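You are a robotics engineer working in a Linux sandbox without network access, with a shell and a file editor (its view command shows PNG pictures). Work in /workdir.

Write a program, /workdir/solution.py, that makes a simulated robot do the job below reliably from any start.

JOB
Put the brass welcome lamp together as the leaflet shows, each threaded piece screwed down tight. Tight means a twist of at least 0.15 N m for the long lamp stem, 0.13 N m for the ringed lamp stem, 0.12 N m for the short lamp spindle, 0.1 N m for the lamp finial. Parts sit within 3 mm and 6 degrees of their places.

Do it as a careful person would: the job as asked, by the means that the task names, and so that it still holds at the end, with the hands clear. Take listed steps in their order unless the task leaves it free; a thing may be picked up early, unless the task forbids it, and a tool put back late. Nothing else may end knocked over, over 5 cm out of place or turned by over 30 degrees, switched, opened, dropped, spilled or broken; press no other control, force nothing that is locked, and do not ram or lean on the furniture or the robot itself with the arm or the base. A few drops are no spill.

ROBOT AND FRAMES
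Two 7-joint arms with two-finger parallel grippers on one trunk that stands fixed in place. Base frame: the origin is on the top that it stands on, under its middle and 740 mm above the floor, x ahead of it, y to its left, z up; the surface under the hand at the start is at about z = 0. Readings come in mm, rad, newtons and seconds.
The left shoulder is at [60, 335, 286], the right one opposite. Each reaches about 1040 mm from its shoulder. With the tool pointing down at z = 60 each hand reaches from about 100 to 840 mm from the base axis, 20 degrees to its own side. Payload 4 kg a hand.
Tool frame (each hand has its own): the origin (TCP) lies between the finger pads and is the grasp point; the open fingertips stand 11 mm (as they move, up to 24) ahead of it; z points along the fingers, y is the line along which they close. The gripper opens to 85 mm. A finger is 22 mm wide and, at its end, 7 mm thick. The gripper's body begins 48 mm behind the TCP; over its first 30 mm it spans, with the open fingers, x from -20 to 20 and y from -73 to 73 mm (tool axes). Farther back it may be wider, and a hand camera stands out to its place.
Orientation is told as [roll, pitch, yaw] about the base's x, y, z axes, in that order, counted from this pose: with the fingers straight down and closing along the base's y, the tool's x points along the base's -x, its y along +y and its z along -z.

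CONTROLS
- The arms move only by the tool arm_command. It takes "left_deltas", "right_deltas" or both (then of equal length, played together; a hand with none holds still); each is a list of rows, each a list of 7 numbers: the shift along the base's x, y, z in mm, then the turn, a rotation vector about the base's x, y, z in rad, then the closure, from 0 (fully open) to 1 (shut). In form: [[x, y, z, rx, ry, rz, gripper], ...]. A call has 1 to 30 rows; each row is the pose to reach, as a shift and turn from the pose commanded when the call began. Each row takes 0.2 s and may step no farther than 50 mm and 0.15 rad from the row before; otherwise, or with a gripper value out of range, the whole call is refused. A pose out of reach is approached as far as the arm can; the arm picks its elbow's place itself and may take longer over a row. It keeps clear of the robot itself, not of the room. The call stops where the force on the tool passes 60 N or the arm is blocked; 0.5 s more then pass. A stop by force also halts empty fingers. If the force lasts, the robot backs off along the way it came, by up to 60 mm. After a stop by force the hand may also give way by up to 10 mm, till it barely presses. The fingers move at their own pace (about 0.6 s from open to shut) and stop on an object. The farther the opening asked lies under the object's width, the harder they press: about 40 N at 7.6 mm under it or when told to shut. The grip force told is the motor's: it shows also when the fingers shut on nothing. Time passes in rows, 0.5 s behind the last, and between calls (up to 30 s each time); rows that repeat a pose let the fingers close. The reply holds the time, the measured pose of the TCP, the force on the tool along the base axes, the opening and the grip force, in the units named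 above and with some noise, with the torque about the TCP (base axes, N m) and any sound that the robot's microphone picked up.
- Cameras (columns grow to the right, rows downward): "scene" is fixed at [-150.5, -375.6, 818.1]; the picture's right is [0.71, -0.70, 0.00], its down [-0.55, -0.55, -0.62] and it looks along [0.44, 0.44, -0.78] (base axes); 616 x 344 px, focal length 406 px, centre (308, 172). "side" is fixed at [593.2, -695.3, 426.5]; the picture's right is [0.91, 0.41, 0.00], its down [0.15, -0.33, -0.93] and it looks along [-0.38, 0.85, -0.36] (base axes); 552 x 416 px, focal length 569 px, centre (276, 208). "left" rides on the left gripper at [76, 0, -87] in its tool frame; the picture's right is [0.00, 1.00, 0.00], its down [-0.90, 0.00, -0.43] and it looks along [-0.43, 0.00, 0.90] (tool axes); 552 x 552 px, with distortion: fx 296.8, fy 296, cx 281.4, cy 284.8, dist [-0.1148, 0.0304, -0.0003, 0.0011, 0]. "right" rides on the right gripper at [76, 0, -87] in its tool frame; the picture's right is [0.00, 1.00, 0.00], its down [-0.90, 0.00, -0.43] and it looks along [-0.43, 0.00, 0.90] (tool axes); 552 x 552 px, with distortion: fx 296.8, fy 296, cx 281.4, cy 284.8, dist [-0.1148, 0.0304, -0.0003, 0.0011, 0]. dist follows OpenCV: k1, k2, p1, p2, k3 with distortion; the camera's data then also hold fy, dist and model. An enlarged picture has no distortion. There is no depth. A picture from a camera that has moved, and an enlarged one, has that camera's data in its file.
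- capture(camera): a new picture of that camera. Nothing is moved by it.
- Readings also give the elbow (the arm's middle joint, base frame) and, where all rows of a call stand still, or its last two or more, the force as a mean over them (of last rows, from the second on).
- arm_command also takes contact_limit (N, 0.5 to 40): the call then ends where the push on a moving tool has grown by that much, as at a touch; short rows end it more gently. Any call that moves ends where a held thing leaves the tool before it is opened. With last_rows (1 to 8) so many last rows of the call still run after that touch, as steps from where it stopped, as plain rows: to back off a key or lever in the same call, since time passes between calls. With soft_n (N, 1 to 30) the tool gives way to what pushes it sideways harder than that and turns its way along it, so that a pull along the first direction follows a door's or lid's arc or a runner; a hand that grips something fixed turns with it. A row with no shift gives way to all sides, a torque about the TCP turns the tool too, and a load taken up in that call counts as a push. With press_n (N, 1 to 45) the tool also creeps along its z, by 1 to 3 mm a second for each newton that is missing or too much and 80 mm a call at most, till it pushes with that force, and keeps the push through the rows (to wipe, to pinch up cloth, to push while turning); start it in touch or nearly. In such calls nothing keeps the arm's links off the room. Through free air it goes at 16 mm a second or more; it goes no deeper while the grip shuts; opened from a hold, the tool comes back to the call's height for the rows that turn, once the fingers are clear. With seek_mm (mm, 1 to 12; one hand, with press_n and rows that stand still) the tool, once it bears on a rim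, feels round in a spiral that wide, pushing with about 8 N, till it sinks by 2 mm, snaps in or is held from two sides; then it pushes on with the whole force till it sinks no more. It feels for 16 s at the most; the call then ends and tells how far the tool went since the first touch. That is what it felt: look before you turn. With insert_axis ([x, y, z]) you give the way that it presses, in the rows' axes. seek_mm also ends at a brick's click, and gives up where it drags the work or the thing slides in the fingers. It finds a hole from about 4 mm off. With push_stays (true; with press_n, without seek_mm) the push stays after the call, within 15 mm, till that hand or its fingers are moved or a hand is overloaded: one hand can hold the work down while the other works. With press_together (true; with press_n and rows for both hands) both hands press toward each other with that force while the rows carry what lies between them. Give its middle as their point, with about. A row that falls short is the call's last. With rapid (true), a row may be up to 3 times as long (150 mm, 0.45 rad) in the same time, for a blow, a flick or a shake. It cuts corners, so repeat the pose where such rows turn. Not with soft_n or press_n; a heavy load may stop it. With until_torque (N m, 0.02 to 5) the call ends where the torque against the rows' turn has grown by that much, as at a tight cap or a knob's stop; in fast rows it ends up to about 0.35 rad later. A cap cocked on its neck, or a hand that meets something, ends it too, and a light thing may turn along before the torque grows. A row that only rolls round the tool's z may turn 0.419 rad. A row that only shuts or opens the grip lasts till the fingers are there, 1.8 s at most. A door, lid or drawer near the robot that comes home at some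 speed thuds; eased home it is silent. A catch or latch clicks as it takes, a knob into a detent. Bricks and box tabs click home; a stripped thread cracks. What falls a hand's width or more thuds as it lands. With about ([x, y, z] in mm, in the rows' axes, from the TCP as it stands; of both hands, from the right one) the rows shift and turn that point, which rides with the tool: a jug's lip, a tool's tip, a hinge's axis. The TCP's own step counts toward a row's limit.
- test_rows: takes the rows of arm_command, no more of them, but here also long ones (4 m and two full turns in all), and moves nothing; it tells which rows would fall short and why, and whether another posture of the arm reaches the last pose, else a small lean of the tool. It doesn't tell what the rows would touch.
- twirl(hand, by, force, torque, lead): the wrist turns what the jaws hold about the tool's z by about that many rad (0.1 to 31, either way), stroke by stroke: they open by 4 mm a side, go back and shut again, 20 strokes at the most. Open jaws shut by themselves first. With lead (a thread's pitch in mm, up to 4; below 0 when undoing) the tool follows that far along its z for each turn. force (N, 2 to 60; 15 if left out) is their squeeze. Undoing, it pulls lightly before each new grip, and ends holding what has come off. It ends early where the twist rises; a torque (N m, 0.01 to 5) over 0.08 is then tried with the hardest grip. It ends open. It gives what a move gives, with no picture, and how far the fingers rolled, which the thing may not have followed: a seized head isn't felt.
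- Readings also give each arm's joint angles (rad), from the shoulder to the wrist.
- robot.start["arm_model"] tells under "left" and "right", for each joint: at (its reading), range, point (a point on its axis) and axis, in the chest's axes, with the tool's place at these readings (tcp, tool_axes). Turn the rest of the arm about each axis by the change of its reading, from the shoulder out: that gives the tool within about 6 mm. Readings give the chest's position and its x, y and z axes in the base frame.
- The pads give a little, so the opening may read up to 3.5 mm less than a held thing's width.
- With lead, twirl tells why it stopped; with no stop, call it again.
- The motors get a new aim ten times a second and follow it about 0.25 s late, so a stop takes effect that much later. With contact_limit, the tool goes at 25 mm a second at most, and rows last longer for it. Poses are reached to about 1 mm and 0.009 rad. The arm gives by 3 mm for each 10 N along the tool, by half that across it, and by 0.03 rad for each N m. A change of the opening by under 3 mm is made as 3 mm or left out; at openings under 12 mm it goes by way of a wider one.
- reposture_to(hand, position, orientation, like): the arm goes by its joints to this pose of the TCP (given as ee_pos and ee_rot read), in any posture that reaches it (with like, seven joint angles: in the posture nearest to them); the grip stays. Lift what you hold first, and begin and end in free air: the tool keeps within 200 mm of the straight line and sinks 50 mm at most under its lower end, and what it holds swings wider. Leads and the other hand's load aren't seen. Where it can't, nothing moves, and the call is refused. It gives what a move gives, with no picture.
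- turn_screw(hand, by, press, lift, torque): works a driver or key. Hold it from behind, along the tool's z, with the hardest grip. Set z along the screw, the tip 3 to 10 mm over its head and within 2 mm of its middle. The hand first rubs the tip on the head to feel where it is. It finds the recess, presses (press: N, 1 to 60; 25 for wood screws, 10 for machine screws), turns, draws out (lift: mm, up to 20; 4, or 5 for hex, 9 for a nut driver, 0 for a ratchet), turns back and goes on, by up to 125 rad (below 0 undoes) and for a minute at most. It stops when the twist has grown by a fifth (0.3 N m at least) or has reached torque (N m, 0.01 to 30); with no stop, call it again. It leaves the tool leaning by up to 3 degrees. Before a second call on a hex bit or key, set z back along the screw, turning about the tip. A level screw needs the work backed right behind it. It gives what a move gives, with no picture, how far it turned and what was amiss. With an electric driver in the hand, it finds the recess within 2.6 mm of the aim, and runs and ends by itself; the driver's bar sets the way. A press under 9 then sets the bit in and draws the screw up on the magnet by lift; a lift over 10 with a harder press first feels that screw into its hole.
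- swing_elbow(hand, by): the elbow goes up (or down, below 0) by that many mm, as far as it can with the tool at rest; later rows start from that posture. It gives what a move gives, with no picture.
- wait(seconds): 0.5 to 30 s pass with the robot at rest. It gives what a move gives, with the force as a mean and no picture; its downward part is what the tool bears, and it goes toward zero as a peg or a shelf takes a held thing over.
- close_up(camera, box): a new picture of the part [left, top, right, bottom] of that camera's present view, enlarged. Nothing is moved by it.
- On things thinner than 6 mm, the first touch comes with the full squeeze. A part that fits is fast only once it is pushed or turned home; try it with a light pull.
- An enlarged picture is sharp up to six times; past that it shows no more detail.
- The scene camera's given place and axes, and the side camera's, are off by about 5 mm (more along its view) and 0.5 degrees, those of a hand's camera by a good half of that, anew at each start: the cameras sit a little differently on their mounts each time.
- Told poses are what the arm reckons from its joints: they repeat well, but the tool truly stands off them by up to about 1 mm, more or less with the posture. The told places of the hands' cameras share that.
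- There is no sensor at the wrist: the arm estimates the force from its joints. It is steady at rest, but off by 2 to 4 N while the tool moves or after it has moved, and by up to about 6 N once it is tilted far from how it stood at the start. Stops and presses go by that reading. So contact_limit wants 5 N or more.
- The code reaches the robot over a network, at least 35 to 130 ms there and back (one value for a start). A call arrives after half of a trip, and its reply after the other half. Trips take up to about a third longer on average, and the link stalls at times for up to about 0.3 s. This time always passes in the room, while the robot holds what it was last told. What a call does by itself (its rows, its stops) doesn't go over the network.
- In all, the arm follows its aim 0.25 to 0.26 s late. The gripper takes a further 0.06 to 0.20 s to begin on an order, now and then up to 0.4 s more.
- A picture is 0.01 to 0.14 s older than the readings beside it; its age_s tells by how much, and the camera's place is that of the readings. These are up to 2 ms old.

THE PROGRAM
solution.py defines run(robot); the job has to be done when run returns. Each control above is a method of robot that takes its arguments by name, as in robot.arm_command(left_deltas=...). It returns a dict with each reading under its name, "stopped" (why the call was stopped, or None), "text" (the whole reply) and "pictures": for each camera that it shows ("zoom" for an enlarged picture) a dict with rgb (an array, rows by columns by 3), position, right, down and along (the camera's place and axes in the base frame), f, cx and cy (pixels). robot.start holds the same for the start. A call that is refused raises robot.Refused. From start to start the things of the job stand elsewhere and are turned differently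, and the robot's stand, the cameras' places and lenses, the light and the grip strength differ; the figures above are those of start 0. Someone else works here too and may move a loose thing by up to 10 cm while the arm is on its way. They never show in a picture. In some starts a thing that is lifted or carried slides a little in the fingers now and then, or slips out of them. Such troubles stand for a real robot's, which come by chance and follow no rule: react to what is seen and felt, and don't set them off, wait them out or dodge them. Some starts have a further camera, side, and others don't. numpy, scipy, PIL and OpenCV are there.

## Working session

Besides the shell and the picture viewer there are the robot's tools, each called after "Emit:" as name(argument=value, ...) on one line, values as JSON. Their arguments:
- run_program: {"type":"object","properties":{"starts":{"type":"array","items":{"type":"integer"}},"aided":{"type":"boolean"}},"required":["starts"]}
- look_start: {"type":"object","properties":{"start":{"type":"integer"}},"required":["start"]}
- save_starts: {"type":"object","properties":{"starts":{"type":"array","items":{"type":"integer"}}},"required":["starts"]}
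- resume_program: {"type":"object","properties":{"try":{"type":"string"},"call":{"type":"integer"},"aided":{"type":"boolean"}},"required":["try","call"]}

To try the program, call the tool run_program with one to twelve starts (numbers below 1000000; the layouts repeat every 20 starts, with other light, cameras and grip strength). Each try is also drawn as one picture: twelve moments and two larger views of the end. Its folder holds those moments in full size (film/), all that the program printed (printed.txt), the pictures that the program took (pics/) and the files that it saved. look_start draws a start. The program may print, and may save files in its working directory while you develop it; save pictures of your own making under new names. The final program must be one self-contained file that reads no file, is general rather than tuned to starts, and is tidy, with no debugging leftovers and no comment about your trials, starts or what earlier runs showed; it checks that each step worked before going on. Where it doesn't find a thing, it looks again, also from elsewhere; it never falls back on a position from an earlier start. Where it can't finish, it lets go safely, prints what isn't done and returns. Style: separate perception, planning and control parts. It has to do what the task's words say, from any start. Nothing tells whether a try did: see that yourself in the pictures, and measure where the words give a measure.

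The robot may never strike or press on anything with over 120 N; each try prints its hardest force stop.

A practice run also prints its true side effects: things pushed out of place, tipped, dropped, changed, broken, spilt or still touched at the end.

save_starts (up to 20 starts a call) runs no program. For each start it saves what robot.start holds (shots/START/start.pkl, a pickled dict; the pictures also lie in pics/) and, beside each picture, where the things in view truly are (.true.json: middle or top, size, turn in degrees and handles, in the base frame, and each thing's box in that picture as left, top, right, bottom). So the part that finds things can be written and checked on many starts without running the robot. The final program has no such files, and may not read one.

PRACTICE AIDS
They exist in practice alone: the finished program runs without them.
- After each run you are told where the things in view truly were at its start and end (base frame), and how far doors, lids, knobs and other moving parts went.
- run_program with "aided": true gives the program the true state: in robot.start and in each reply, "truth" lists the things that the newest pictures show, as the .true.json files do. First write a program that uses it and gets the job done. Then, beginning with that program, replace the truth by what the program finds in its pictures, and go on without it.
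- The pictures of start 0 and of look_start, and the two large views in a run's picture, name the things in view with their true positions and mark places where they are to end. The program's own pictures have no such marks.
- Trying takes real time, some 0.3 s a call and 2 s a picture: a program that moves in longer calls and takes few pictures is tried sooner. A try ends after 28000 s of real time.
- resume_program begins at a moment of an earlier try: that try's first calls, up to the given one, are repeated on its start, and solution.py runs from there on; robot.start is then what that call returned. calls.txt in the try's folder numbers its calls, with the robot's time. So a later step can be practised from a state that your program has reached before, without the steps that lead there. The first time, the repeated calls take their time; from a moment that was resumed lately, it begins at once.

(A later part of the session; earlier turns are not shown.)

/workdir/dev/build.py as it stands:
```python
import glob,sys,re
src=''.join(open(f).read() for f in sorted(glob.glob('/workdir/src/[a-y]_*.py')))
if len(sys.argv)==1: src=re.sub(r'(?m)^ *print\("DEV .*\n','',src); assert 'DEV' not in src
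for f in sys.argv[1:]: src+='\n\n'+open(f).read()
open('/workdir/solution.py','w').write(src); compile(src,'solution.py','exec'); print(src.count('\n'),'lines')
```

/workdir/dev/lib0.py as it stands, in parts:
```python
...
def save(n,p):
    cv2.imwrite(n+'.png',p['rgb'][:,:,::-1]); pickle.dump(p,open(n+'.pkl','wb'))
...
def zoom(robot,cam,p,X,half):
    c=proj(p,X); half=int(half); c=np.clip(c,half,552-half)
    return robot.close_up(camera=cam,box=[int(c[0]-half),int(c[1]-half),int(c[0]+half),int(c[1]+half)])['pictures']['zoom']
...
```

Emit:
run_program(starts=[103,76], aided=true)

```text
start 103: the program ran to its end; ended at 1622 s after 636 calls; force stops 0; side effects: none; picture: runs/036_start103/film.png
truly, at the start (base frame, mm): lamp foot middle [269.0, -48.0, 30.0], turned 47.0 degrees; lamp drip dish middle [159.0, 153.0, 8.0], turned 134.0 degrees; wide lamp collar middle [400.0, -85.0, 6.0], turned -32.0 degrees; lamp oil bowl middle [399.0, -361.0, 12.0], turned 101.0 degrees; small lamp collar middle [457.0, 107.0, 6.0], turned -59.0 degrees; long lamp stem middle [438.0, -209.0, 40.0], turned -23.0 degrees; ringed lamp stem middle [410.0, 25.0, 40.0], turned 117.0 degrees; short lamp spindle middle [496.0, -1.0, 25.0], turned 83.0 degrees; lamp finial middle [472.0, -70.0, 24.0], turned -93.0 degrees; lamp leaflet middle [654.0, -92.0, 133.0], turned -91.0 degrees; bell push module middle [360.0, -490.0, 17.0], turned -90.0 degrees; switch module middle [270.0, -490.0, 17.0], turned -90.0 degrees; cover frame middle [455.0, -560.0, 4.0], turned -90.0 degrees; pilot light module middle [360.0, -560.0, 16.0], turned -90.0 degrees
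truly, at the end (base frame, mm): lamp foot middle [268.0, -48.0, 30.0], turned 42.0 degrees; lamp drip dish middle [268.0, -48.0, 43.0], turned 105.0 degrees; wide lamp collar middle [268.0, -47.0, 116.0], turned 10.0 degrees; lamp oil bowl middle [271.0, -43.0, 181.0], turned 155.0 degrees; small lamp collar middle [269.0, -48.0, 227.0], turned -90.0 degrees; long lamp stem middle [268.0, -48.0, 91.0], turned -8.0 degrees; ringed lamp stem middle [268.0, -48.0, 162.0], turned 106.0 degrees; short lamp spindle middle [268.0, -48.0, 217.0], turned 143.0 degrees; lamp finial middle [268.0, -48.0, 256.0], turned -132.0 degrees; switch module middle [270.0, -490.0, 17.0], turned -90.0 degrees; bell push module middle [360.0, -490.0, 17.0], turned -90.0 degrees; switch module middle [270.0, -560.0, 17.0], turned -90.0 degrees; pilot light module middle [360.0, -560.0, 16.0], turned -90.0 degrees; switch module middle [270.0, -630.0, 17.0], turned -90.0 degrees
74.0]
   free 0.08: rolled 3.11  [43.0, -9.0, 108.0]
   run 0.085: rolled 2.48 rose to the torque asked for [43.0, -9.0, 119.0]
   run 0.085: rolled 0.00 rose to the torque asked for [43.0, -9.0, 116.0]
   firm 0.1: rolled 0.00 rose to the torque asked for [43.0, -9.0, 114.0]
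   firm 0.13: rolled 0.00 rose to the torque asked for [43.0, -9.0, 113.0]
   firm 0.16: rolled 0.00 rose to the torque asked for [43.0, -9.0, 113.0]
   firm 0.2: rolled 0.02 rose to the torque asked for [43.0, -9.0, 113.0]
   firm 0.25: rolled 0.04 rose to the torque asked for [43.0, -8.0, 109.0]
   firm 0.3: rolled 0.04 rose to the torque asked for [43.0, -8.0, 105.0]
short lamp spindle need 0.12 [43.0, -8.0, 105.0, 172.0]
   free 0.03: rolled 1.55  [43.0, -8.0, 105.0, 83.0]
   free 0.05: rolled 3.11  [43.0, -8.0, 105.0, -91.0]
   free 0.08: rolled 3.11  [43.0, -8.0, 105.0, 92.0]
   run 0.085: rolled 2.06 rose to the torque asked for [43.0, -8.0, 106.0, 167.0]
   run 0.085: rolled 0.04 rose to the torque asked for [43.0, -8.0, 106.0, 166.0]
   firm 0.1: rolled 0.04 rose to the torque asked for [43.0, -8.0, 106.0, 165.0]
   firm 0.13: rolled 0.31 rose to the torque asked for [43.0, -8.0, 106.0, 161.0]
   firm 0.16: rolled 0.23 rose to the torque asked for [43.0, -8.0, 106.0, 158.0]
   firm 0.2: rolled 0.04 rose to the torque asked for [43.0, -8.0, 106.0, 152.0]
   firm 0.25: rolled 0.02 rose to the torque asked for [43.0, -8.0, 106.0, 146.0]
   firm 0.3: rolled 0.04 rose to the torque asked for [43.0, -8.0, 105.0, 142.0]
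lamp finial need 0.1 [43.0, -8.0, 105.0, 142.0, -95.0]
   free 0.03: rolled 1.55  [43.0, -8.0, 105.0, 142.0, 177.0]
   free 0.05: rolled 3.11  [43.0, -8.0, 105.0, 142.0, -1.0]
   free 0.08: rolled 3.11  [43.0, -8.0, 105.0, 142.0, -178.0]
   run 0.085: rolled 2.06 rose to the torque asked for [42.0, -8.0, 106.0, 142.0, -104.0]
   run 0.085: rolled 0.02 rose to the torque asked for [42.0, -8.0, 106.0, 142.0, -106.0]
   firm 0.1: rolled 0.04 rose to the torque asked for [42.0, -8.0, 106.0, 142.0, -108.0]
   firm 0.13: rolled 0.04 rose to the torque asked for [42.0, -8.0, 106.0, 143.0, -112.0]
   firm 0.16: rolled 0.04 rose to the torque asked for [42.0, -8.0, 106.0, 143.0, -125.0]
   firm 0.2: rolled 0.00 rose to the torque asked for [42.0, -8.0, 106.0, 143.0, -125.0]
   firm 0.25: rolled 0.04 rose to the torque asked for [42.0, -8.0, 106.0, 143.0, -129.0]
   firm 0.3: rolled 0.04 rose to the torque asked for [42.0, -8.0, 106.0, 143.0, -132.0]
The lamp is put together.

start 76: the program ran to its end; ended at 1620 s after 670 calls; force stops 0; side effects: none; picture: runs/036_start76/film.png
truly, at the start (base frame, mm): lamp foot middle [362.0, 303.0, 30.0], turned 154.0 degrees; lamp drip dish middle [63.0, 159.0, 8.0], turned 111.0 degrees; wide lamp collar middle [386.0, 49.0, 6.0], turned -70.0 degrees; lamp oil bowl middle [319.0, -149.0, 12.0], turned -60.0 degrees; small lamp collar middle [119.0, -12.0, 6.0], turned -175.0 degrees; long lamp stem middle [195.0, 114.0, 40.0], turned -83.0 degrees; ringed lamp stem middle [277.0, 104.0, 40.0], turned 79.0 degrees; short lamp spindle middle [337.0, 427.0, 25.0], turned -83.0 degrees; lamp finial middle [323.0, 62.0, 24.0], turned -175.0 degrees; lamp leaflet middle [585.0, 167.0, 133.0], turned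 -92.0 degrees; bell push module middle [310.0, -340.0, 17.0], turned -90.0 degrees
truly, at the end (base frame, mm): lamp foot middle [362.0, 303.0, 30.0], turned 153.0 degrees; lamp drip dish middle [362.0, 303.0, 43.0], turned 132.0 degrees; wide lamp collar middle [362.0, 303.0, 116.0], turned -49.0 degrees; lamp oil bowl middle [361.0, 298.0, 181.0], turned -8.0 degrees; small lamp collar middle [362.0, 303.0, 227.0], turned -143.0 degrees; long lamp stem middle [362.0, 303.0, 91.0], turned -46.0 degrees; ringed lamp stem middle [362.0, 303.0, 162.0], turned 99.0 degrees; short lamp spindle middle [362.0, 303.0, 217.0], turned -179.0 degrees; lamp finial middle [362.0, 303.0, 256.0], turned -170.0 degrees; pilot light module middle [310.0, -410.0, 16.0], turned -90.0 degrees; bell push module middle [310.0, -340.0, 17.0], turned -90.0 degrees; switch module middle [220.0, -410.0, 17.0], turned -90.0 degrees; fuse holder module middle [310.0, -480.0, 18.0], turned -90.0 degrees; switch module middle [220.0, -340.0, 17.0], turned -90.0 degrees; switch module middle [220.0, -480.0, 17.0], turned -90.0 degrees; cover frame middle [405.0, -410.0, 4.0], turned -90.0 degrees
 [153.0, -45.0, 35.0]
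   run 0.085: rolled 1.66 rose to the torque asked for [153.0, -45.0, 116.0]
   run 0.085: rolled 0.02 rose to the torque asked for [153.0, -45.0, 111.0]
   firm 0.1: rolled 0.00 rose to the torque asked for [153.0, -45.0, 110.0]
   firm 0.13: rolled 0.04 rose to the torque asked for [153.0, -45.0, 110.0]
   firm 0.16: rolled 0.04 rose to the torque asked for [153.0, -45.0, 108.0]
   firm 0.2: rolled 0.04 rose to the torque asked for [153.0, -45.0, 104.0]
   firm 0.25: rolled 0.04 rose to the torque asked for [153.0, -45.0, 102.0]
   firm 0.3: rolled 0.02 rose to the torque asked for [153.0, -45.0, 101.0]
short lamp spindle need 0.12 [153.0, -45.0, 101.0, -150.0]
   free 0.03: rolled 1.55  [153.0, -45.0, 101.0, 121.0]
   free 0.05: rolled 3.11  [153.0, -45.0, 101.0, -57.0]
   free 0.08: rolled 3.11  [153.0, -45.0, 101.0, 126.0]
   run 0.085: rolled 2.06 rose to the torque asked for [153.0, -45.0, 101.0, -152.0]
   run 0.085: rolled 0.04 rose to the torque asked for [153.0, -45.0, 101.0, -163.0]
   firm 0.1: rolled 0.00 rose to the torque asked for [153.0, -45.0, 101.0, -162.0]
   firm 0.13: rolled 0.04 rose to the torque asked for [153.0, -45.0, 101.0, -165.0]
   firm 0.16: rolled 0.04 rose to the torque asked for [153.0, -45.0, 101.0, -167.0]
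   firm 0.2: rolled 0.04 rose to the torque asked for [153.0, -45.0, 101.0, -172.0]
   firm 0.25: rolled 0.19 rose to the torque asked for [153.0, -45.0, 101.0, -174.0]
   firm 0.3: rolled 3.11  [153.0, -45.0, 100.0, -176.0]
lamp finial need 0.1 [153.0, -45.0, 100.0, -176.0, -136.0]
   free 0.03: rolled 1.55  [153.0, -45.0, 100.0, -176.0, 136.0]
   free 0.05: rolled 3.11  [153.0, -45.0, 100.0, -176.0, -41.0]
   free 0.08: rolled 3.11  [153.0, -45.0, 100.0, -176.0, 141.0]
   run 0.085: rolled 2.06 rose to the torque asked for [153.0, -45.0, 100.0, -176.0, -144.0]
   run 0.085: rolled 0.02 rose to the torque asked for [153.0, -45.0, 100.0, -176.0, -147.0]
   firm 0.1: rolled 0.04 rose to the torque asked for [153.0, -45.0, 100.0, -176.0, -157.0]
   firm 0.13: rolled 0.04 rose to the torque asked for [153.0, -45.0, 100.0, -176.0, -160.0]
   firm 0.16: rolled 0.04 rose to the torque asked for [153.0, -45.0, 101.0, -176.0, -161.0]
   firm 0.2: rolled 0.04 rose to the torque asked for [153.0, -45.0, 101.0, -176.0, -163.0]
   firm 0.25: rolled 0.04 rose to the torque asked for [153.0, -45.0, 100.0, -176.0, -166.0]
   firm 0.3: rolled 3.11  [153.0, -46.0, 99.0, -179.0, -170.0]
The lamp is put together.
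```

```bash
cd /workdir && head -18 runs/036_start103/printed.txt; head -5 runs/036_start76/printed.txt; python3 dev/build.py && md5sum solution.py clean_1645.py
```

```text
air 0.03 [1, 1, 1, 0, 0, 1]
air 0.06 [1, 1, 1, 1, 1, 1]
air 0.1 [1, 0, 1, 1, 1, 1]
air 0.15 [1, 1, 0, 0, 0, 1]
air 0.2 [0, 0, 0, 0, 0, 0]
long lamp stem need 0.15 [47.0, 15.0]
   free 0.03: rolled 1.55  [47.0, -73.0]
   free 0.05: rolled 3.11  [47.0, 110.0]
   free 0.08: rolled 3.11  [47.0, -67.0]
   run 0.085: rolled 1.64 rose to the torque asked for [47.0, 7.0]
   run 0.085: rolled 0.00 rose to the torque asked for [47.0, 5.0]
   firm 0.1: rolled 0.02 rose to the torque asked for [47.0, -4.0]
   firm 0.13: rolled 0.00 rose to the torque asked for [46.0, -6.0]
   firm 0.16: rolled 0.00 rose to the torque asked for [45.0, -7.0]
   firm 0.2: rolled 0.02 rose to the torque asked for [45.0, -7.0]
   firm 0.25: rolled 0.02 rose to the torque asked for [44.0, -8.0]
   firm 0.3: rolled 0.02 rose to the torque asked for [43.0, -9.0]
ringed lamp stem need 0.13 [43.0, -9.0, 127.0]
air 0.03 [1, 1, 1, 1, 1, 0]
air 0.06 [0, 1, 1, 1, 1, 1]
air 0.1 [1, 1, 1, 1, 1, 1]
air 0.15 [1, 1, 1, 1, 0, 0]
air 0.2 [0, 1, 0, 0, 1, 1]
1964 lines
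d9ebb8efaf0536ca54380ba304cc7973  solution.py
d9ebb8efaf0536ca54380ba304cc7973  clean_1645.py
```

Emit:
run_program(starts=[107,108,109,110,111,112,113,114,116,117,118,119])

```text
start 107: the program ran to its end; ended at 1158 s after 479 calls; force stops 0; side effects: none; picture: runs/037_start107/film.png
truly, at the start (base frame, mm): lamp foot middle [335.0, -144.0, 30.0], turned -103.0 degrees; lamp drip dish middle [185.0, 93.0, 8.0], turned -7.0 degrees; wide lamp collar middle [237.0, -273.0, 6.0], turned 173.0 degrees; lamp oil bowl middle [360.0, -325.0, 12.0], turned -173.0 degrees; small lamp collar middle [389.0, 9.0, 6.0], turned -108.0 degrees; long lamp stem middle [223.0, -50.0, 40.0], turned 30.0 degrees; ringed lamp stem middle [318.0, 100.0, 40.0], turned -25.0 degrees; short lamp spindle middle [329.0, -26.0, 25.0], turned 136.0 degrees; lamp finial middle [413.0, 181.0, 24.0], turned -89.0 degrees; lamp leaflet middle [597.0, -78.0, 133.0], turned -94.0 degrees; bell push module middle [310.0, -440.0, 17.0], turned -90.0 degrees; cover frame middle [405.0, -510.0, 4.0], turned -90.0 degrees; pilot light module middle [310.0, -510.0, 16.0], turned -90.0 degrees; switch module middle [220.0, -440.0, 17.0], turned -90.0 degrees; switch module middle [220.0, -510.0, 17.0], turned -90.0 degrees; fuse holder module middle [310.0, -580.0, 18.0], turned -90.0 degrees
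truly, at the end (base frame, mm): lamp foot middle [334.0, -144.0, 30.0], turned -103.0 degrees; lamp drip dish middle [334.0, -143.0, 43.0], turned -48.0 degrees; wide lamp collar middle [335.0, -144.0, 116.0], turned 124.0 degrees; lamp oil bowl middle [330.0, -140.0, 181.0], turned -138.0 degrees; small lamp collar middle [334.0, -144.0, 227.0], turned -118.0 degrees; long lamp stem middle [334.0, -144.0, 91.0], turned -12.0 degrees; ringed lamp stem middle [334.0, -144.0, 162.0], turned -66.0 degrees; short lamp spindle middle [334.0, -144.0, 217.0], turned 82.0 degrees; lamp finial middle [334.0, -144.0, 256.0], turned -149.0 degrees; bell push module middle [310.0, -440.0, 17.0], turned -90.0 degrees; switch module middle [220.0, -440.0, 17.0], turned -90.0 degrees; pilot light module middle [310.0, -510.0, 16.0], turned -90.0 degrees; switch module middle [220.0, -510.0, 17.0], turned -90.0 degrees; fuse holder module middle [310.0, -580.0, 18.0], turned -90.0 degrees; cover frame middle [405.0, -510.0, 4.0], turned -90.0 degrees; switch module middle [220.0, -580.0, 17.0], turned -90.0 degrees
The lamp is put together.

start 108: the program ran to its end; ended at 1164 s after 489 calls; force stops 0; side effects: none; picture: runs/037_start108/film.png
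truly, at the start (base frame, mm): lamp foot middle [215.0, -82.0, 30.0], turned -92.0 degrees; lamp drip dish middle [231.0, 170.0, 8.0], turned 123.0 degrees; wide lamp collar middle [154.0, -193.0, 6.0], turned 105.0 degrees; lamp oil bowl middle [300.0, -234.0, 12.0], turned 132.0 degrees; small lamp collar middle [391.0, -61.0, 6.0], turned 104.0 degrees; long lamp stem middle [80.0, -99.0, 40.0], turned -144.0 degrees; ringed lamp stem middle [228.0, 23.0, 40.0], turned -149.0 degrees; short lamp spindle middle [277.0, 34.0, 25.0], turned 90.0 degrees; lamp finial middle [352.0, -10.0, 24.0], turned 97.0 degrees; lamp leaflet middle [536.0, -91.0, 133.0], turned -89.0 degrees; bell push module middle [260.0, -490.0, 17.0], turned -90.0 degrees; cover frame middle [355.0, -560.0, 4.0], turned -90.0 degrees; pilot light module middle [260.0, -560.0, 16.0], turned -90.0 degrees; switch module middle [170.0, -490.0, 17.0], turned -90.0 degrees; fuse holder module middle [260.0, -630.0, 18.0], turned -90.0 degrees; switch module middle [170.0, -560.0, 17.0], turned -90.0 degrees
truly, at the end (base frame, mm): lamp foot middle [215.0, -81.0, 30.0], turned -92.0 degrees; lamp drip dish middle [214.0, -81.0, 43.0], turned 91.0 degrees; wide lamp collar middle [215.0, -82.0, 116.0], turned 128.0 degrees; lamp oil bowl middle [216.0, -86.0, 181.0], turned 11.0 degrees; small lamp collar middle [215.0, -81.0, 227.0], turned -104.0 degrees; long lamp stem middle [215.0, -81.0, 91.0], turned -136.0 degrees; ringed lamp stem middle [215.0, -81.0, 162.0], turned -101.0 degrees; short lamp spindle middle [215.0, -81.0, 217.0], turned -23.0 degrees; lamp finial middle [215.0, -81.0, 256.0], turned 36.0 degrees; bell push module middle [260.0, -490.0, 17.0], turned -90.0 degrees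; switch module middle [170.0, -490.0, 17.0], turned -90.0 degrees; pilot light module middle [260.0, -560.0, 16.0], turned -90.0 degrees; switch module middle [170.0, -560.0, 17.0], turned -90.0 degrees; cover frame middle [355.0, -560.0, 4.0], turned -90.0 degrees; fuse holder module middle [260.0, -630.0, 18.0], turned -90.0 degrees
Setback: the small lamp collar has slipped out of the hand
The lamp is put together.

start 109: the program ran to its end; ended at 1216 s after 512 calls; force stops 0; side effects: none; picture: runs/037_start109/film.png
truly, at the start (base frame, mm): lamp foot middle [322.0, 62.0, 30.0], turned -159.0 degrees; lamp drip dish middle [260.0, 357.0, 8.0], turned 53.0 degrees; wide lamp collar middle [255.0, -111.0, 6.0], turned -98.0 degrees; lamp oil bowl middle [422.0, -104.0, 12.0], turned 23.0 degrees; small lamp collar middle [469.0, 225.0, 6.0], turned -128.0 degrees; long lamp stem middle [511.0, 20.0, 40.0], turned -3.0 degrees; ringed lamp stem middle [378.0, 244.0, 40.0], turned 19.0 degrees; short lamp spindle middle [457.0, 368.0, 25.0], turned 177.0 degrees; lamp finial middle [454.0, 23.0, 24.0], turned -103.0 degrees; lamp leaflet middle [657.0, -14.0, 133.0], turned -88.0 degrees; bell push module middle [360.0, -340.0, 17.0], turned -90.0 degrees; switch module middle [270.0, -340.0, 17.0], turned -90.0 degrees; cover frame middle [455.0, -410.0, 4.0], turned -90.0 degrees; pilot light module middle [360.0, -410.0, 16.0], turned -90.0 degrees
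truly, at the end (base frame, mm): lamp foot middle [263.0, 141.0, 30.0], turned -170.0 degrees; lamp drip dish middle [263.0, 140.0, 43.0], turned 1.0 degrees; wide lamp collar middle [264.0, 141.0, 116.0], turned -82.0 degrees; lamp oil bowl middle [264.0, 137.0, 181.0], turned 21.0 degrees; small lamp collar middle [263.0, 141.0, 227.0], turned -155.0 degrees; long lamp stem middle [263.0, 141.0, 91.0], turned 73.0 degrees; ringed lamp stem middle [263.0, 141.0, 162.0], turned -25.0 degrees; short lamp spindle middle [263.0, 141.0, 217.0], turned 102.0 degrees; lamp finial middle [263.0, 141.0, 256.0], turned -137.0 degrees; switch module middle [270.0, -410.0, 17.0], turned -90.0 degrees; switch module middle [270.0, -340.0, 17.0], turned -90.0 degrees; pilot light module middle [360.0, -410.0, 16.0], turned -90.0 degrees; switch module middle [270.0, -480.0, 17.0], turned -90.0 degrees; bell push module middle [360.0, -340.0, 17.0], turned -90.0 degrees; fuse holder module middle [360.0, -480.0, 18.0], turned -90.0 degrees; cover frame middle [455.0, -410.0, 4.0], turned -90.0 degrees
Setback: the lamp foot is not where it was
Setback: the wide lamp collar has slipped out of the hand
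The lamp is put together.

start 110: the program ran to its end; ended at 1170 s after 463 calls; force stops 0; side effects: none; picture: runs/037_start110/film.png
truly, at the start (base frame, mm): lamp foot middle [355.0, -147.0, 30.0], turned -14.0 degrees; lamp drip dish middle [294.0, 110.0, 8.0], turned -15.0 degrees; wide lamp collar middle [302.0, -304.0, 6.0], turned 122.0 degrees; lamp oil bowl middle [428.0, -314.0, 12.0], turned -95.0 degrees; small lamp collar middle [216.0, -133.0, 6.0], turned -175.0 degrees; long lamp stem middle [406.0, 32.0, 40.0], turned -96.0 degrees; ringed lamp stem middle [136.0, 218.0, 40.0], turned 104.0 degrees; short lamp spindle middle [522.0, 129.0, 25.0], turned -85.0 degrees; lamp finial middle [267.0, -26.0, 24.0], turned -101.0 degrees; cover frame middle [455.0, -560.0, 4.0], turned -90.0 degrees; bell push module middle [360.0, -490.0, 17.0], turned -90.0 degrees; lamp leaflet middle [660.0, -104.0, 133.0], turned -91.0 degrees; pilot light module middle [360.0, -560.0, 16.0], turned -90.0 degrees; switch module middle [270.0, -490.0, 17.0], turned -90.0 degrees; fuse holder module middle [360.0, -630.0, 18.0], turned -90.0 degrees; switch module middle [270.0, -560.0, 17.0], turned -90.0 degrees
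truly, at the end (base frame, mm): lamp foot middle [355.0, -147.0, 30.0], turned -14.0 degrees; lamp drip dish middle [355.0, -147.0, 43.0], turned -43.0 degrees; wide lamp collar middle [356.0, -147.0, 116.0], turned 149.0 degrees; lamp oil bowl middle [351.0, -149.0, 181.0], turned -63.0 degrees; small lamp collar middle [355.0, -147.0, 227.0], turned -102.0 degrees; long lamp stem middle [355.0, -147.0, 91.0], turned -129.0 degrees; ringed lamp stem middle [355.0, -147.0, 162.0], turned 121.0 degrees; short lamp spindle middle [355.0, -147.0, 217.0], turned 158.0 degrees; lamp finial middle [355.0, -147.0, 256.0], turned -93.0 degrees; switch module middle [270.0, -490.0, 17.0], turned -90.0 degrees; bell push module middle [360.0, -490.0, 17.0], turned -90.0 degrees; switch module middle [270.0, -560.0, 17.0], turned -90.0 degrees; pilot light module middle [360.0, -560.0, 16.0], turned -90.0 degrees; switch module middle [270.0, -630.0, 17.0], turned -90.0 degrees
The lamp is put together.

start 111: the program ran to its end; ended at 1157 s after 467 calls; force stops 0; side effects: none; picture: runs/037_start111/film.png
truly, at the start (base frame, mm): lamp foot middle [348.0, 44.0, 30.0], turned -80.0 degrees; lamp drip dish middle [174.0, -9.0, 8.0], turned 146.0 degrees; wide lamp collar middle [265.0, -205.0, 6.0], turned 16.0 degrees; lamp oil bowl middle [434.0, -201.0, 12.0], turned -49.0 degrees; small lamp collar middle [244.0, 189.0, 6.0], turned 160.0 degrees; long lamp stem middle [383.0, 179.0, 40.0], turned 38.0 degrees; ringed lamp stem middle [93.0, 118.0, 40.0], turned -103.0 degrees; short lamp spindle middle [361.0, 333.0, 25.0], turned 73.0 degrees; lamp finial middle [455.0, -94.0, 24.0], turned -63.0 degrees; lamp leaflet middle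 [655.0, 20.0, 133.0], turned -89.0 degrees; bell push module middle [360.0, -390.0, 17.0], turned -90.0 degrees; cover frame middle [455.0, -460.0, 4.0], turned -90.0 degrees; pilot light module middle [360.0, -460.0, 16.0], turned -90.0 degrees; switch module middle [270.0, -390.0, 17.0], turned -90.0 degrees; switch module middle [270.0, -460.0, 17.0], turned -90.0 degrees; fuse holder module middle [360.0, -530.0, 18.0], turned -90.0 degrees
truly, at the end (base frame, mm): lamp foot middle [348.0, 44.0, 30.0], turned -80.0 degrees; lamp drip dish middle [348.0, 45.0, 43.0], turned 123.0 degrees; wide lamp collar middle [349.0, 44.0, 116.0], turned 5.0 degrees; lamp oil bowl middle [347.0, 40.0, 181.0], turned -9.0 degrees; small lamp collar middle [348.0, 45.0, 227.0], turned 140.0 degrees; long lamp stem middle [348.0, 44.0, 91.0], turned 19.0 degrees; ringed lamp stem middle [348.0, 44.0, 162.0], turned -156.0 degrees; short lamp spindle middle [348.0, 44.0, 217.0], turned 4.0 degrees; lamp finial middle [348.0, 44.0, 256.0], turned -72.0 degrees; switch module middle [270.0, -390.0, 17.0], turned -90.0 degrees; switch module middle [270.0, -460.0, 17.0], turned -90.0 degrees; bell push module middle [360.0, -390.0, 17.0], turned -90.0 degrees; pilot light module middle [360.0, -460.0, 16.0], turned -90.0 degrees; switch module middle [270.0, -530.0, 17.0], turned -90.0 degrees; fuse holder module middle [360.0, -530.0, 18.0], turned -90.0 degrees; cover frame middle [455.0, -460.0, 4.0], turned -90.0 degrees
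The lamp is put together.

start 112: the program ran to its end; ended at 1178 s after 459 calls; force stops 0; side effects: none; picture: runs/037_start112/film.png
truly, at the start (base frame, mm): lamp foot middle [311.0, -159.0, 30.0], turned 20.0 degrees; lamp drip dish middle [217.0, 214.0, 8.0], turned -106.0 degrees; wide lamp collar middle [186.0, -19.0, 6.0], turned -158.0 degrees; lamp oil bowl middle [474.0, 261.0, 12.0], turned 43.0 degrees; small lamp collar middle [349.0, 127.0, 6.0], turned 3.0 degrees; long lamp stem middle [295.0, 11.0, 40.0], turned -167.0 degrees; ringed lamp stem middle [356.0, 430.0, 40.0], turned 159.0 degrees; short lamp spindle middle [369.0, 301.0, 25.0], turned -77.0 degrees; lamp finial middle [464.0, 74.0, 24.0], turned -24.0 degrees; lamp leaflet middle [669.0, 75.0, 133.0], turned -90.0 degrees; bell push module middle [360.0, -340.0, 17.0], turned -90.0 degrees; switch module middle [270.0, -340.0, 17.0], turned -90.0 degrees; pilot light module middle [360.0, -410.0, 16.0], turned -90.0 degrees; cover frame middle [455.0, -410.0, 4.0], turned -90.0 degrees
truly, at the end (base frame, mm): lamp foot middle [311.0, -159.0, 30.0], turned 21.0 degrees; lamp drip dish middle [310.0, -159.0, 43.0], turned -146.0 degrees; wide lamp collar middle [311.0, -159.0, 116.0], turned 160.0 degrees; lamp oil bowl middle [308.0, -164.0, 181.0], turned -22.0 degrees; small lamp collar middle [310.0, -159.0, 227.0], turned -29.0 degrees; long lamp stem middle [311.0, -159.0, 91.0], turned 148.0 degrees; ringed lamp stem middle [311.0, -159.0, 162.0], turned 59.0 degrees; short lamp spindle middle [311.0, -159.0, 217.0], turned -169.0 degrees; lamp finial middle [311.0, -159.0, 256.0], turned -96.0 degrees; switch module middle [270.0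, -410.0, 17.0], turned -90.0 degrees; switch module middle [270.0, -340.0, 17.0], turned -90.0 degrees; pilot light module middle [360.0, -410.0, 16.0], turned -90.0 degrees; switch module middle [270.0, -480.0, 17.0], turned -90.0 degrees; bell push module middle [360.0, -340.0, 17.0], turned -90.0 degrees; fuse holder module middle [360.0, -480.0, 18.0], turned -90.0 degrees; cover frame middle [455.0, -410.0, 4.0], turned -90.0 degrees
The lamp is put together.

start 113: the program ran to its end; ended at 1272 s after 540 calls; force stops 0; side effects: none; picture: runs/037_start113/film.png
truly, at the start (base frame, mm): lamp foot middle [204.0, 141.0, 30.0], turned -100.0 degrees; lamp drip dish middle [89.0, -159.0, 8.0], turned -155.0 degrees; wide lamp collar middle [190.0, -242.0, 6.0], turned 21.0 degrees; lamp oil bowl middle [389.0, -176.0, 12.0], turned 86.0 degrees; small lamp collar middle [336.0, 60.0, 6.0], turned 55.0 degrees; long lamp stem middle [423.0, 27.0, 40.0], turned 24.0 degrees; ringed lamp stem middle [256.0, 38.0, 40.0], turned -145.0 degrees; short lamp spindle middle [91.0, 86.0, 25.0], turned -109.0 degrees; lamp finial middle [235.0, -65.0, 24.0], turned 176.0 degrees; lamp leaflet middle [449.0, 204.0, 133.0], turned -46.0 degrees; bell push module middle [530.0, -304.0, 17.0], turned -45.0 degrees; switch module middle [467.0, -368.0, 17.0], turned -45.0 degrees; pilot light module middle [580.0, -354.0, 16.0], turned -45.0 degrees; cover frame middle [647.0, -286.0, 4.0], turned -45.0 degrees; switch module middle [516.0, -417.0, 17.0], turned -45.0 degrees; fuse holder module middle [629.0, -403.0, 18.0], turned -45.0 degrees
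truly, at the end (base frame, mm): lamp foot middle [203.0, 141.0, 30.0], turned -100.0 degrees; lamp drip dish middle [203.0, 141.0, 43.0], turned -162.0 degrees; wide lamp collar middle [203.0, 141.0, 116.0], turned 123.0 degrees; lamp oil bowl middle [207.0, 144.0, 181.0], turned 129.0 degrees; small lamp collar middle [203.0, 141.0, 227.0], turned 88.0 degrees; long lamp stem middle [203.0, 141.0, 91.0], turned 106.0 degrees; ringed lamp stem middle [203.0, 141.0, 162.0], turned -169.0 degrees; short lamp spindle middle [203.0, 141.0, 217.0], turned 130.0 degrees; lamp finial middle [203.0, 141.0, 256.0], turned 155.0 degrees; lamp leaflet middle [449.0, 204.0, 133.0], turned -46.0 degrees; switch module middle [467.0, -368.0, 17.0], turned -45.0 degrees; switch module middle [516.0, -417.0, 17.0], turned -45.0 degrees
Setback: the small lamp collar was out of reach
The lamp is put together.

start 114: the program ran to its end; ended at 1242 s after 520 calls; force stops 0; side effects: none; picture: runs/037_start114/film.png
truly, at the start (base frame, mm): lamp foot middle [361.0, 109.0, 30.0], turned 56.0 degrees; lamp drip dish middle [128.0, 172.0, 8.0], turned 22.0 degrees; wide lamp collar middle [237.0, 5.0, 6.0], turned -178.0 degrees; lamp oil bowl middle [416.0, -422.0, 12.0], turned 63.0 degrees; small lamp collar middle [317.0, -26.0, 6.0], turned 46.0 degrees; long lamp stem middle [351.0, -98.0, 40.0], turned 43.0 degrees; ringed lamp stem middle [233.0, -243.0, 40.0], turned 90.0 degrees; short lamp spindle middle [248.0, -164.0, 25.0], turned -110.0 degrees; lamp finial middle [415.0, -258.0, 24.0], turned -109.0 degrees; lamp leaflet middle [594.0, -60.0, 133.0], turned -90.0 degrees; bell push module middle [310.0, -540.0, 17.0], turned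 -90.0 degrees; cover frame middle [405.0, -610.0, 4.0], turned -90.0 degrees; switch module middle [220.0, -540.0, 17.0], turned -90.0 degrees; pilot light module middle [310.0, -610.0, 16.0], turned -90.0 degrees
truly, at the end (base frame, mm): lamp foot middle [360.0, 109.0, 30.0], turned 48.0 degrees; lamp drip dish middle [360.0, 110.0, 43.0], turned -114.0 degrees; wide lamp collar middle [360.0, 110.0, 116.0], turned -152.0 degrees; lamp oil bowl middle [365.0, 109.0, 181.0], turned 86.0 degrees; small lamp collar middle [361.0, 110.0, 227.0], turned 70.0 degrees; long lamp stem middle [360.0, 109.0, 91.0], turned 24.0 degrees; ringed lamp stem middle [360.0, 109.0, 162.0], turned 33.0 degrees; short lamp spindle middle [360.0, 109.0, 217.0], turned -106.0 degrees; lamp finial middle [360.0, 109.0, 256.0], turned -134.0 degrees; bell push module middle [310.0, -540.0, 17.0], turned -90.0 degrees; switch module middle [220.0, -540.0, 17.0], turned -90.0 degrees; pilot light module middle [310.0, -610.0, 16.0], turned -90.0 degrees; switch module middle [220.0, -610.0, 17.0], turned -90.0 degrees
Setback: the lamp drip dish is not where it was
Setback: the lamp drip dish was out of reach
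The lamp is put together.

start 116: the program ran to its end; ended at 1372 s after 531 calls; force stops 0; side effects: none; picture: runs/037_start116/film.png
truly, at the start (base frame, mm): lamp foot middle [362.0, 303.0, 30.0], turned 154.0 degrees; lamp drip dish middle [63.0, 159.0, 8.0], turned 111.0 degrees; wide lamp collar middle [386.0, 49.0, 6.0], turned -70.0 degrees; lamp oil bowl middle [319.0, -149.0, 12.0], turned -60.0 degrees; small lamp collar middle [119.0, -12.0, 6.0], turned -175.0 degrees; long lamp stem middle [195.0, 114.0, 40.0], turned -83.0 degrees; ringed lamp stem middle [277.0, 104.0, 40.0], turned 79.0 degrees; short lamp spindle middle [338.0, 427.0, 25.0], turned -83.0 degrees; lamp finial middle [323.0, 62.0, 24.0], turned -175.0 degrees; lamp leaflet middle [585.0, 167.0, 133.0], turned -92.0 degrees
truly, at the end (base frame, mm): lamp foot middle [362.0, 303.0, 30.0], turned 152.0 degrees; lamp drip dish middle [363.0, 302.0, 43.0], turned 132.0 degrees; wide lamp collar middle [362.0, 303.0, 116.0], turned -98.0 degrees; lamp oil bowl middle [361.0, 297.0, 181.0], turned -11.0 degrees; small lamp collar middle [362.0, 303.0, 227.0], turned -140.0 degrees; long lamp stem middle [362.0, 303.0, 91.0], turned -49.0 degrees; ringed lamp stem middle [362.0, 303.0, 162.0], turned 96.0 degrees; short lamp spindle middle [362.0, 303.0, 217.0], turned 178.0 degrees; lamp finial middle [362.0, 303.0, 256.0], turned -167.0 degrees; pilot light module middle [310.0, -410.0, 16.0], turned -90.0 degrees; bell push module middle [310.0, -340.0, 17.0], turned -90.0 degrees; switch module middle [220.0, -410.0, 17.0], turned -90.0 degrees; fuse holder module middle [310.0, -480.0, 18.0], turned -90.0 degrees; switch module middle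 [220.0, -340.0, 17.0], turned -90.0 degrees; switch module middle [220.0, -480.0, 17.0], turned -90.0 degrees; cover frame middle [405.0, -410.0, 4.0], turned -90.0 degrees
The lamp is put together.

start 117: the program ran to its end; ended at 1312 s after 614 calls; force stops 0; side effects: none; picture: runs/037_start117/film.png
truly, at the start (base frame, mm): lamp foot middle [116.0, 106.0, 30.0], turned -83.0 degrees; lamp drip dish middle [393.0, 448.0, 8.0], turned -92.0 degrees; wide lamp collar middle [238.0, -148.0, 6.0], turned 53.0 degrees; lamp oil bowl middle [422.0, -163.0, 12.0], turned 114.0 degrees; small lamp collar middle [338.0, 105.0, 6.0], turned 109.0 degrees; long lamp stem middle [370.0, 233.0, 40.0], turned 38.0 degrees; ringed lamp stem middle [413.0, 49.0, 40.0], turned 71.0 degrees; short lamp spindle middle [251.0, 171.0, 25.0], turned -137.0 degrees; lamp finial middle [259.0, 113.0, 24.0], turned -102.0 degrees; lamp leaflet middle [645.0, 124.0, 133.0], turned -94.0 degrees; bell push module middle [360.0, -290.0, 17.0], turned -90.0 degrees; switch module middle [270.0, -290.0, 17.0], turned -90.0 degrees; cover frame middle [455.0, -360.0, 4.0], turned -90.0 degrees; pilot light module middle [360.0, -360.0, 16.0], turned -90.0 degrees
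truly, at the end (base frame, mm): lamp foot middle [115.0, 106.0, 30.0], turned -83.0 degrees; lamp drip dish middle [116.0, 107.0, 43.0], turned -152.0 degrees; wide lamp collar middle [115.0, 107.0, 116.0], turned 98.0 degrees; lamp oil bowl middle [117.0, 112.0, 181.0], turned 168.0 degrees; small lamp collar middle [116.0, 107.0, 227.0], turned 162.0 degrees; long lamp stem middle [115.0, 106.0, 91.0], turned 40.0 degrees; ringed lamp stem middle [115.0, 106.0, 162.0], turned 83.0 degrees; short lamp spindle middle [115.0, 106.0, 217.0], turned -160.0 degrees; lamp finial middle [115.0, 106.0, 256.0], turned -96.0 degrees; switch module middle [270.0, -360.0, 17.0], turned -90.0 degrees; switch module middle [270.0, -430.0, 17.0], turned -90.0 degrees; pilot light module middle [360.0, -360.0, 16.0], turned -90.0 degrees; switch module middle [270.0, -290.0, 17.0], turned -90.0 degrees; fuse holder module middle [360.0, -430.0, 18.0], turned -90.0 degrees; bell push module middle [360.0, -290.0, 17.0], turned -90.0 degrees; cover frame middle [455.0, -360.0, 4.0], turned -90.0 degrees
Setback: the lamp drip dish has slipped out of the hand
Setback: the lamp drip dish has slipped out of the hand
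Setback: the long lamp stem was out of reach
The lamp is put together.

start 118: the program ran to its end; ended at 1128 s after 450 calls; force stops 0; side effects: none; picture: runs/037_start118/film.png
truly, at the start (base frame, mm): lamp foot middle [158.0, -16.0, 30.0], turned -104.0 degrees; lamp drip dish middle [343.0, 182.0, 8.0], turned 77.0 degrees; wide lamp collar middle [362.0, -141.0, 6.0], turned -125.0 degrees; lamp oil bowl middle [311.0, 25.0, 12.0], turned 152.0 degrees; small lamp collar middle [147.0, 113.0, 6.0], turned 28.0 degrees; long lamp stem middle [436.0, 14.0, 40.0], turned 117.0 degrees; ringed lamp stem middle [494.0, -119.0, 40.0], turned 92.0 degrees; short lamp spindle middle [466.0, 159.0, 25.0], turned 46.0 degrees; lamp finial middle [467.0, 111.0, 24.0], turned -158.0 degrees; bell push module middle [360.0, -390.0, 17.0], turned -90.0 degrees; cover frame middle [455.0, -460.0, 4.0], turned -90.0 degrees; lamp leaflet middle [642.0, 127.0, 133.0], turned -94.0 degrees; pilot light module middle [360.0, -460.0, 16.0], turned -90.0 degrees; switch module middle [270.0, -390.0, 17.0], turned -90.0 degrees; fuse holder module middle [360.0, -530.0, 18.0], turned -90.0 degrees
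truly, at the end (base frame, mm): lamp foot middle [157.0, -20.0, 30.0], turned -102.0 degrees; lamp drip dish middle [158.0, -19.0, 43.0], turned 94.0 degrees; wide lamp collar middle [157.0, -19.0, 116.0], turned -80.0 degrees; lamp oil bowl middle [159.0, -14.0, 181.0], turned 164.0 degrees; small lamp collar middle [158.0, -19.0, 227.0], turned 26.0 degrees; long lamp stem middle [157.0, -20.0, 91.0], turned 129.0 degrees; ringed lamp stem middle [157.0, -20.0, 162.0], turned 74.0 degrees; short lamp spindle middle [157.0, -20.0, 217.0], turned -34.0 degrees; lamp finial middle [157.0, -20.0, 256.0], turned -167.0 degrees; switch module middle [270.0, -390.0, 17.0], turned -90.0 degrees; switch module middle [270.0, -460.0, 17.0], turned -90.0 degrees; bell push module middle [360.0, -390.0, 17.0], turned -90.0 degrees; pilot light module middle [360.0, -460.0, 16.0], turned -90.0 degrees; switch module middle [270.0, -530.0, 17.0], turned -90.0 degrees; fuse holder module middle [360.0, -530.0, 18.0], turned -90.0 degrees; cover frame middle [455.0, -460.0, 4.0], turned -90.0 degrees
The lamp is put together.

start 119: the program ran to its end; ended at 1255 s after 540 calls; force stops 0; side effects: none; picture: runs/037_start119/film.png
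truly, at the start (base frame, mm): lamp foot middle [436.0, 299.0, 30.0], turned -132.0 degrees; lamp drip dish middle [204.0, -58.0, 8.0], turned -38.0 degrees; wide lamp collar middle [203.0, -219.0, 6.0], turned -5.0 degrees; lamp oil bowl middle [385.0, -150.0, 12.0], turned 81.0 degrees; small lamp collar middle [322.0, 151.0, 6.0], turned 5.0 degrees; long lamp stem middle [345.0, 63.0, 40.0], turned 109.0 degrees; ringed lamp stem middle [305.0, 337.0, 40.0], turned 85.0 degrees; short lamp spindle middle [461.0, 13.0, 25.0], turned 3.0 degrees; lamp finial middle [199.0, 133.0, 24.0], turned 37.0 degrees; lamp leaflet middle [659.0, 65.0, 133.0], turned -90.0 degrees; bell push module middle [360.0, -340.0, 17.0], turned -90.0 degrees; switch module middle [270.0, -340.0, 17.0], turned -90.0 degrees
truly, at the end (base frame, mm): lamp foot middle [436.0, 299.0, 30.0], turned -131.0 degrees; lamp drip dish middle [435.0, 299.0, 43.0], turned 33.0 degrees; wide lamp collar middle [436.0, 299.0, 116.0], turned 62.0 degrees; lamp oil bowl middle [440.0, 303.0, 181.0], turned 136.0 degrees; small lamp collar middle [436.0, 299.0, 227.0], turned 31.0 degrees; long lamp stem middle [436.0, 299.0, 91.0], turned 131.0 degrees; ringed lamp stem middle [436.0, 299.0, 162.0], turned -8.0 degrees; short lamp spindle middle [436.0, 299.0, 217.0], turned 14.0 degrees; lamp finial middle [436.0, 299.0, 256.0], turned 51.0 degrees; switch module middle [270.0, -410.0, 17.0], turned -90.0 degrees; switch module middle [270.0, -340.0, 17.0], turned -90.0 degrees; pilot light module middle [360.0, -410.0, 16.0], turned -90.0 degrees; switch module middle [270.0, -480.0, 17.0], turned -90.0 degrees; bell push module middle [360.0, -340.0, 17.0], turned -90.0 degrees; fuse holder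 module middle [360.0, -480.0, 18.0], turned -90.0 degrees; cover frame middle [455.0, -410.0, 4.0], turned -90.0 degrees
The lamp is put together.
```

```bash
cd /workdir && md5sum solution.py runs/037_start119/solution.py runs/034_start96/solution.py; grep -n "print(" solution.py; grep -n -i -E '(#|""").*\b(trial|tries|practice|aided|earlier run|debug|start [0-9])' solution.py; grep -h -c "slipped out" runs/034_start*/printed.txt runs/037_start*/printed.txt | awk '{s+=$1; n+=($1>0)} END {print s" slips in "n" tries of "NR}'; python3 - <<'EOF'
from PIL import Image, ImageDraw
import glob,os
st=[107,108,109,110,111,112,113,114,116,117,118,119]
M=Image.new("RGB",(6*200,2*200))
for i,s in enumerate(st):
    f=sorted(glob.glob(f"runs/037_start{s}/pics/*zoom.png"),key=lambda p:int(os.path.basename(p).split('_')[0]))[-1]
    im=Image.open(f).convert("RGB").resize((200,200),Image.LANCZOS); ImageDraw.Draw(im).text((3,3),str(s),fill=(255,255,0))
    M.paste(im,((i%6)*200,(i//6)*200))
M.save("tmp/ends37.png")
im=Image.open('runs/037_start118/film.png'); im.thumbnail((1000,1000)); im.save('tmp/f118.png')
EOF
```

```text
d9ebb8efaf0536ca54380ba304cc7973  solution.py
d9ebb8efaf0536ca54380ba304cc7973  runs/037_start119/solution.py
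d9ebb8efaf0536ca54380ba304cc7973  runs/034_start96/solution.py
1946:                print(f"Setback: {trouble}")
1964:    print("Not done: " + ", ".join(piece.name for piece in undone) if undone else "The lamp is put together.")
1940:        """Tries a step until it works, each time from the state that is left. Tells whether it did."""
12 slips in 8 tries of 24
```

View /workdir/tmp/ends37.png

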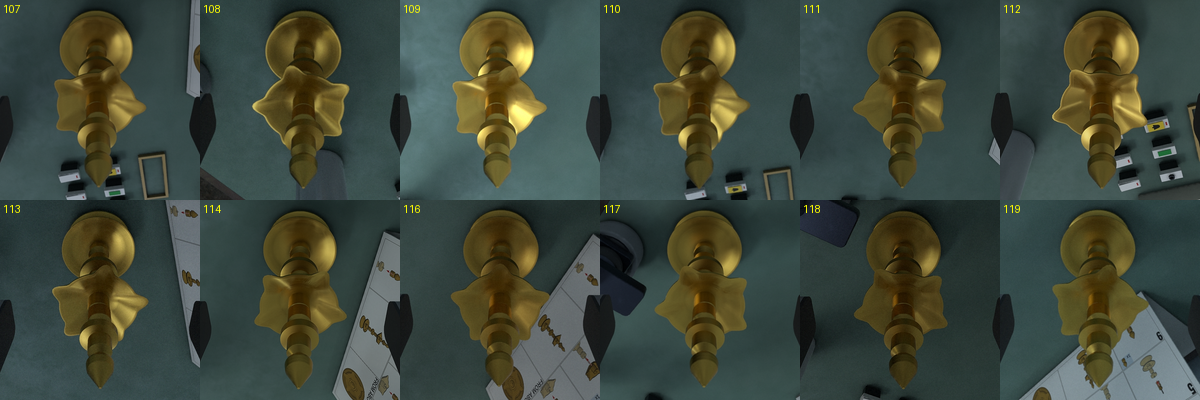

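View /workdir/tmp/f118.png

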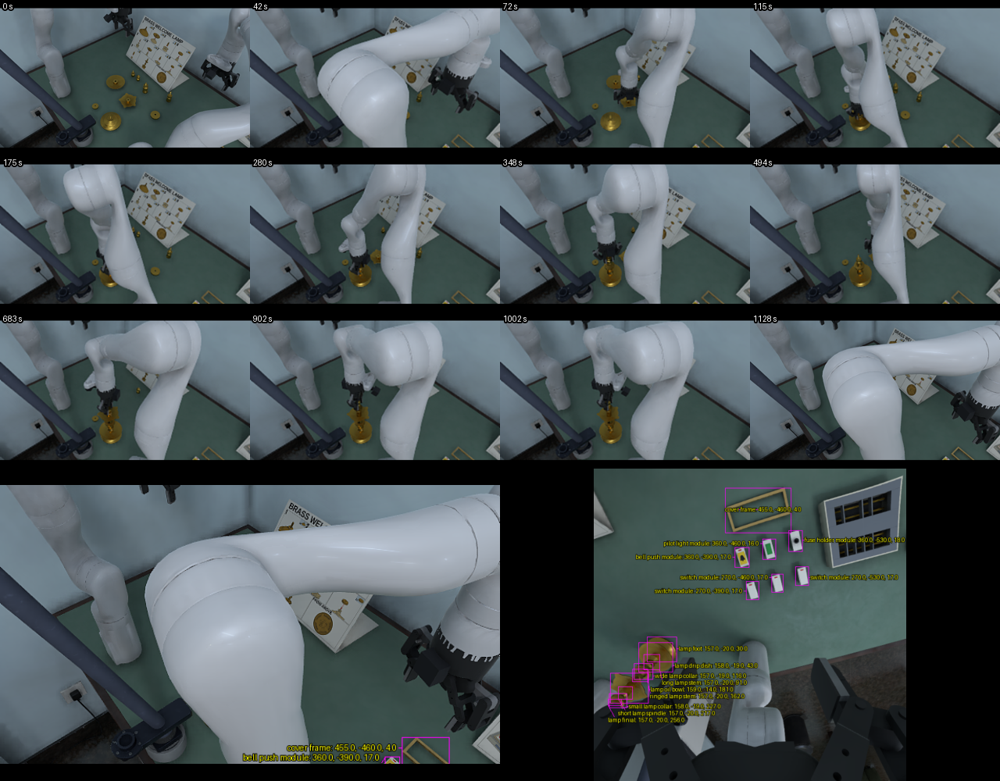

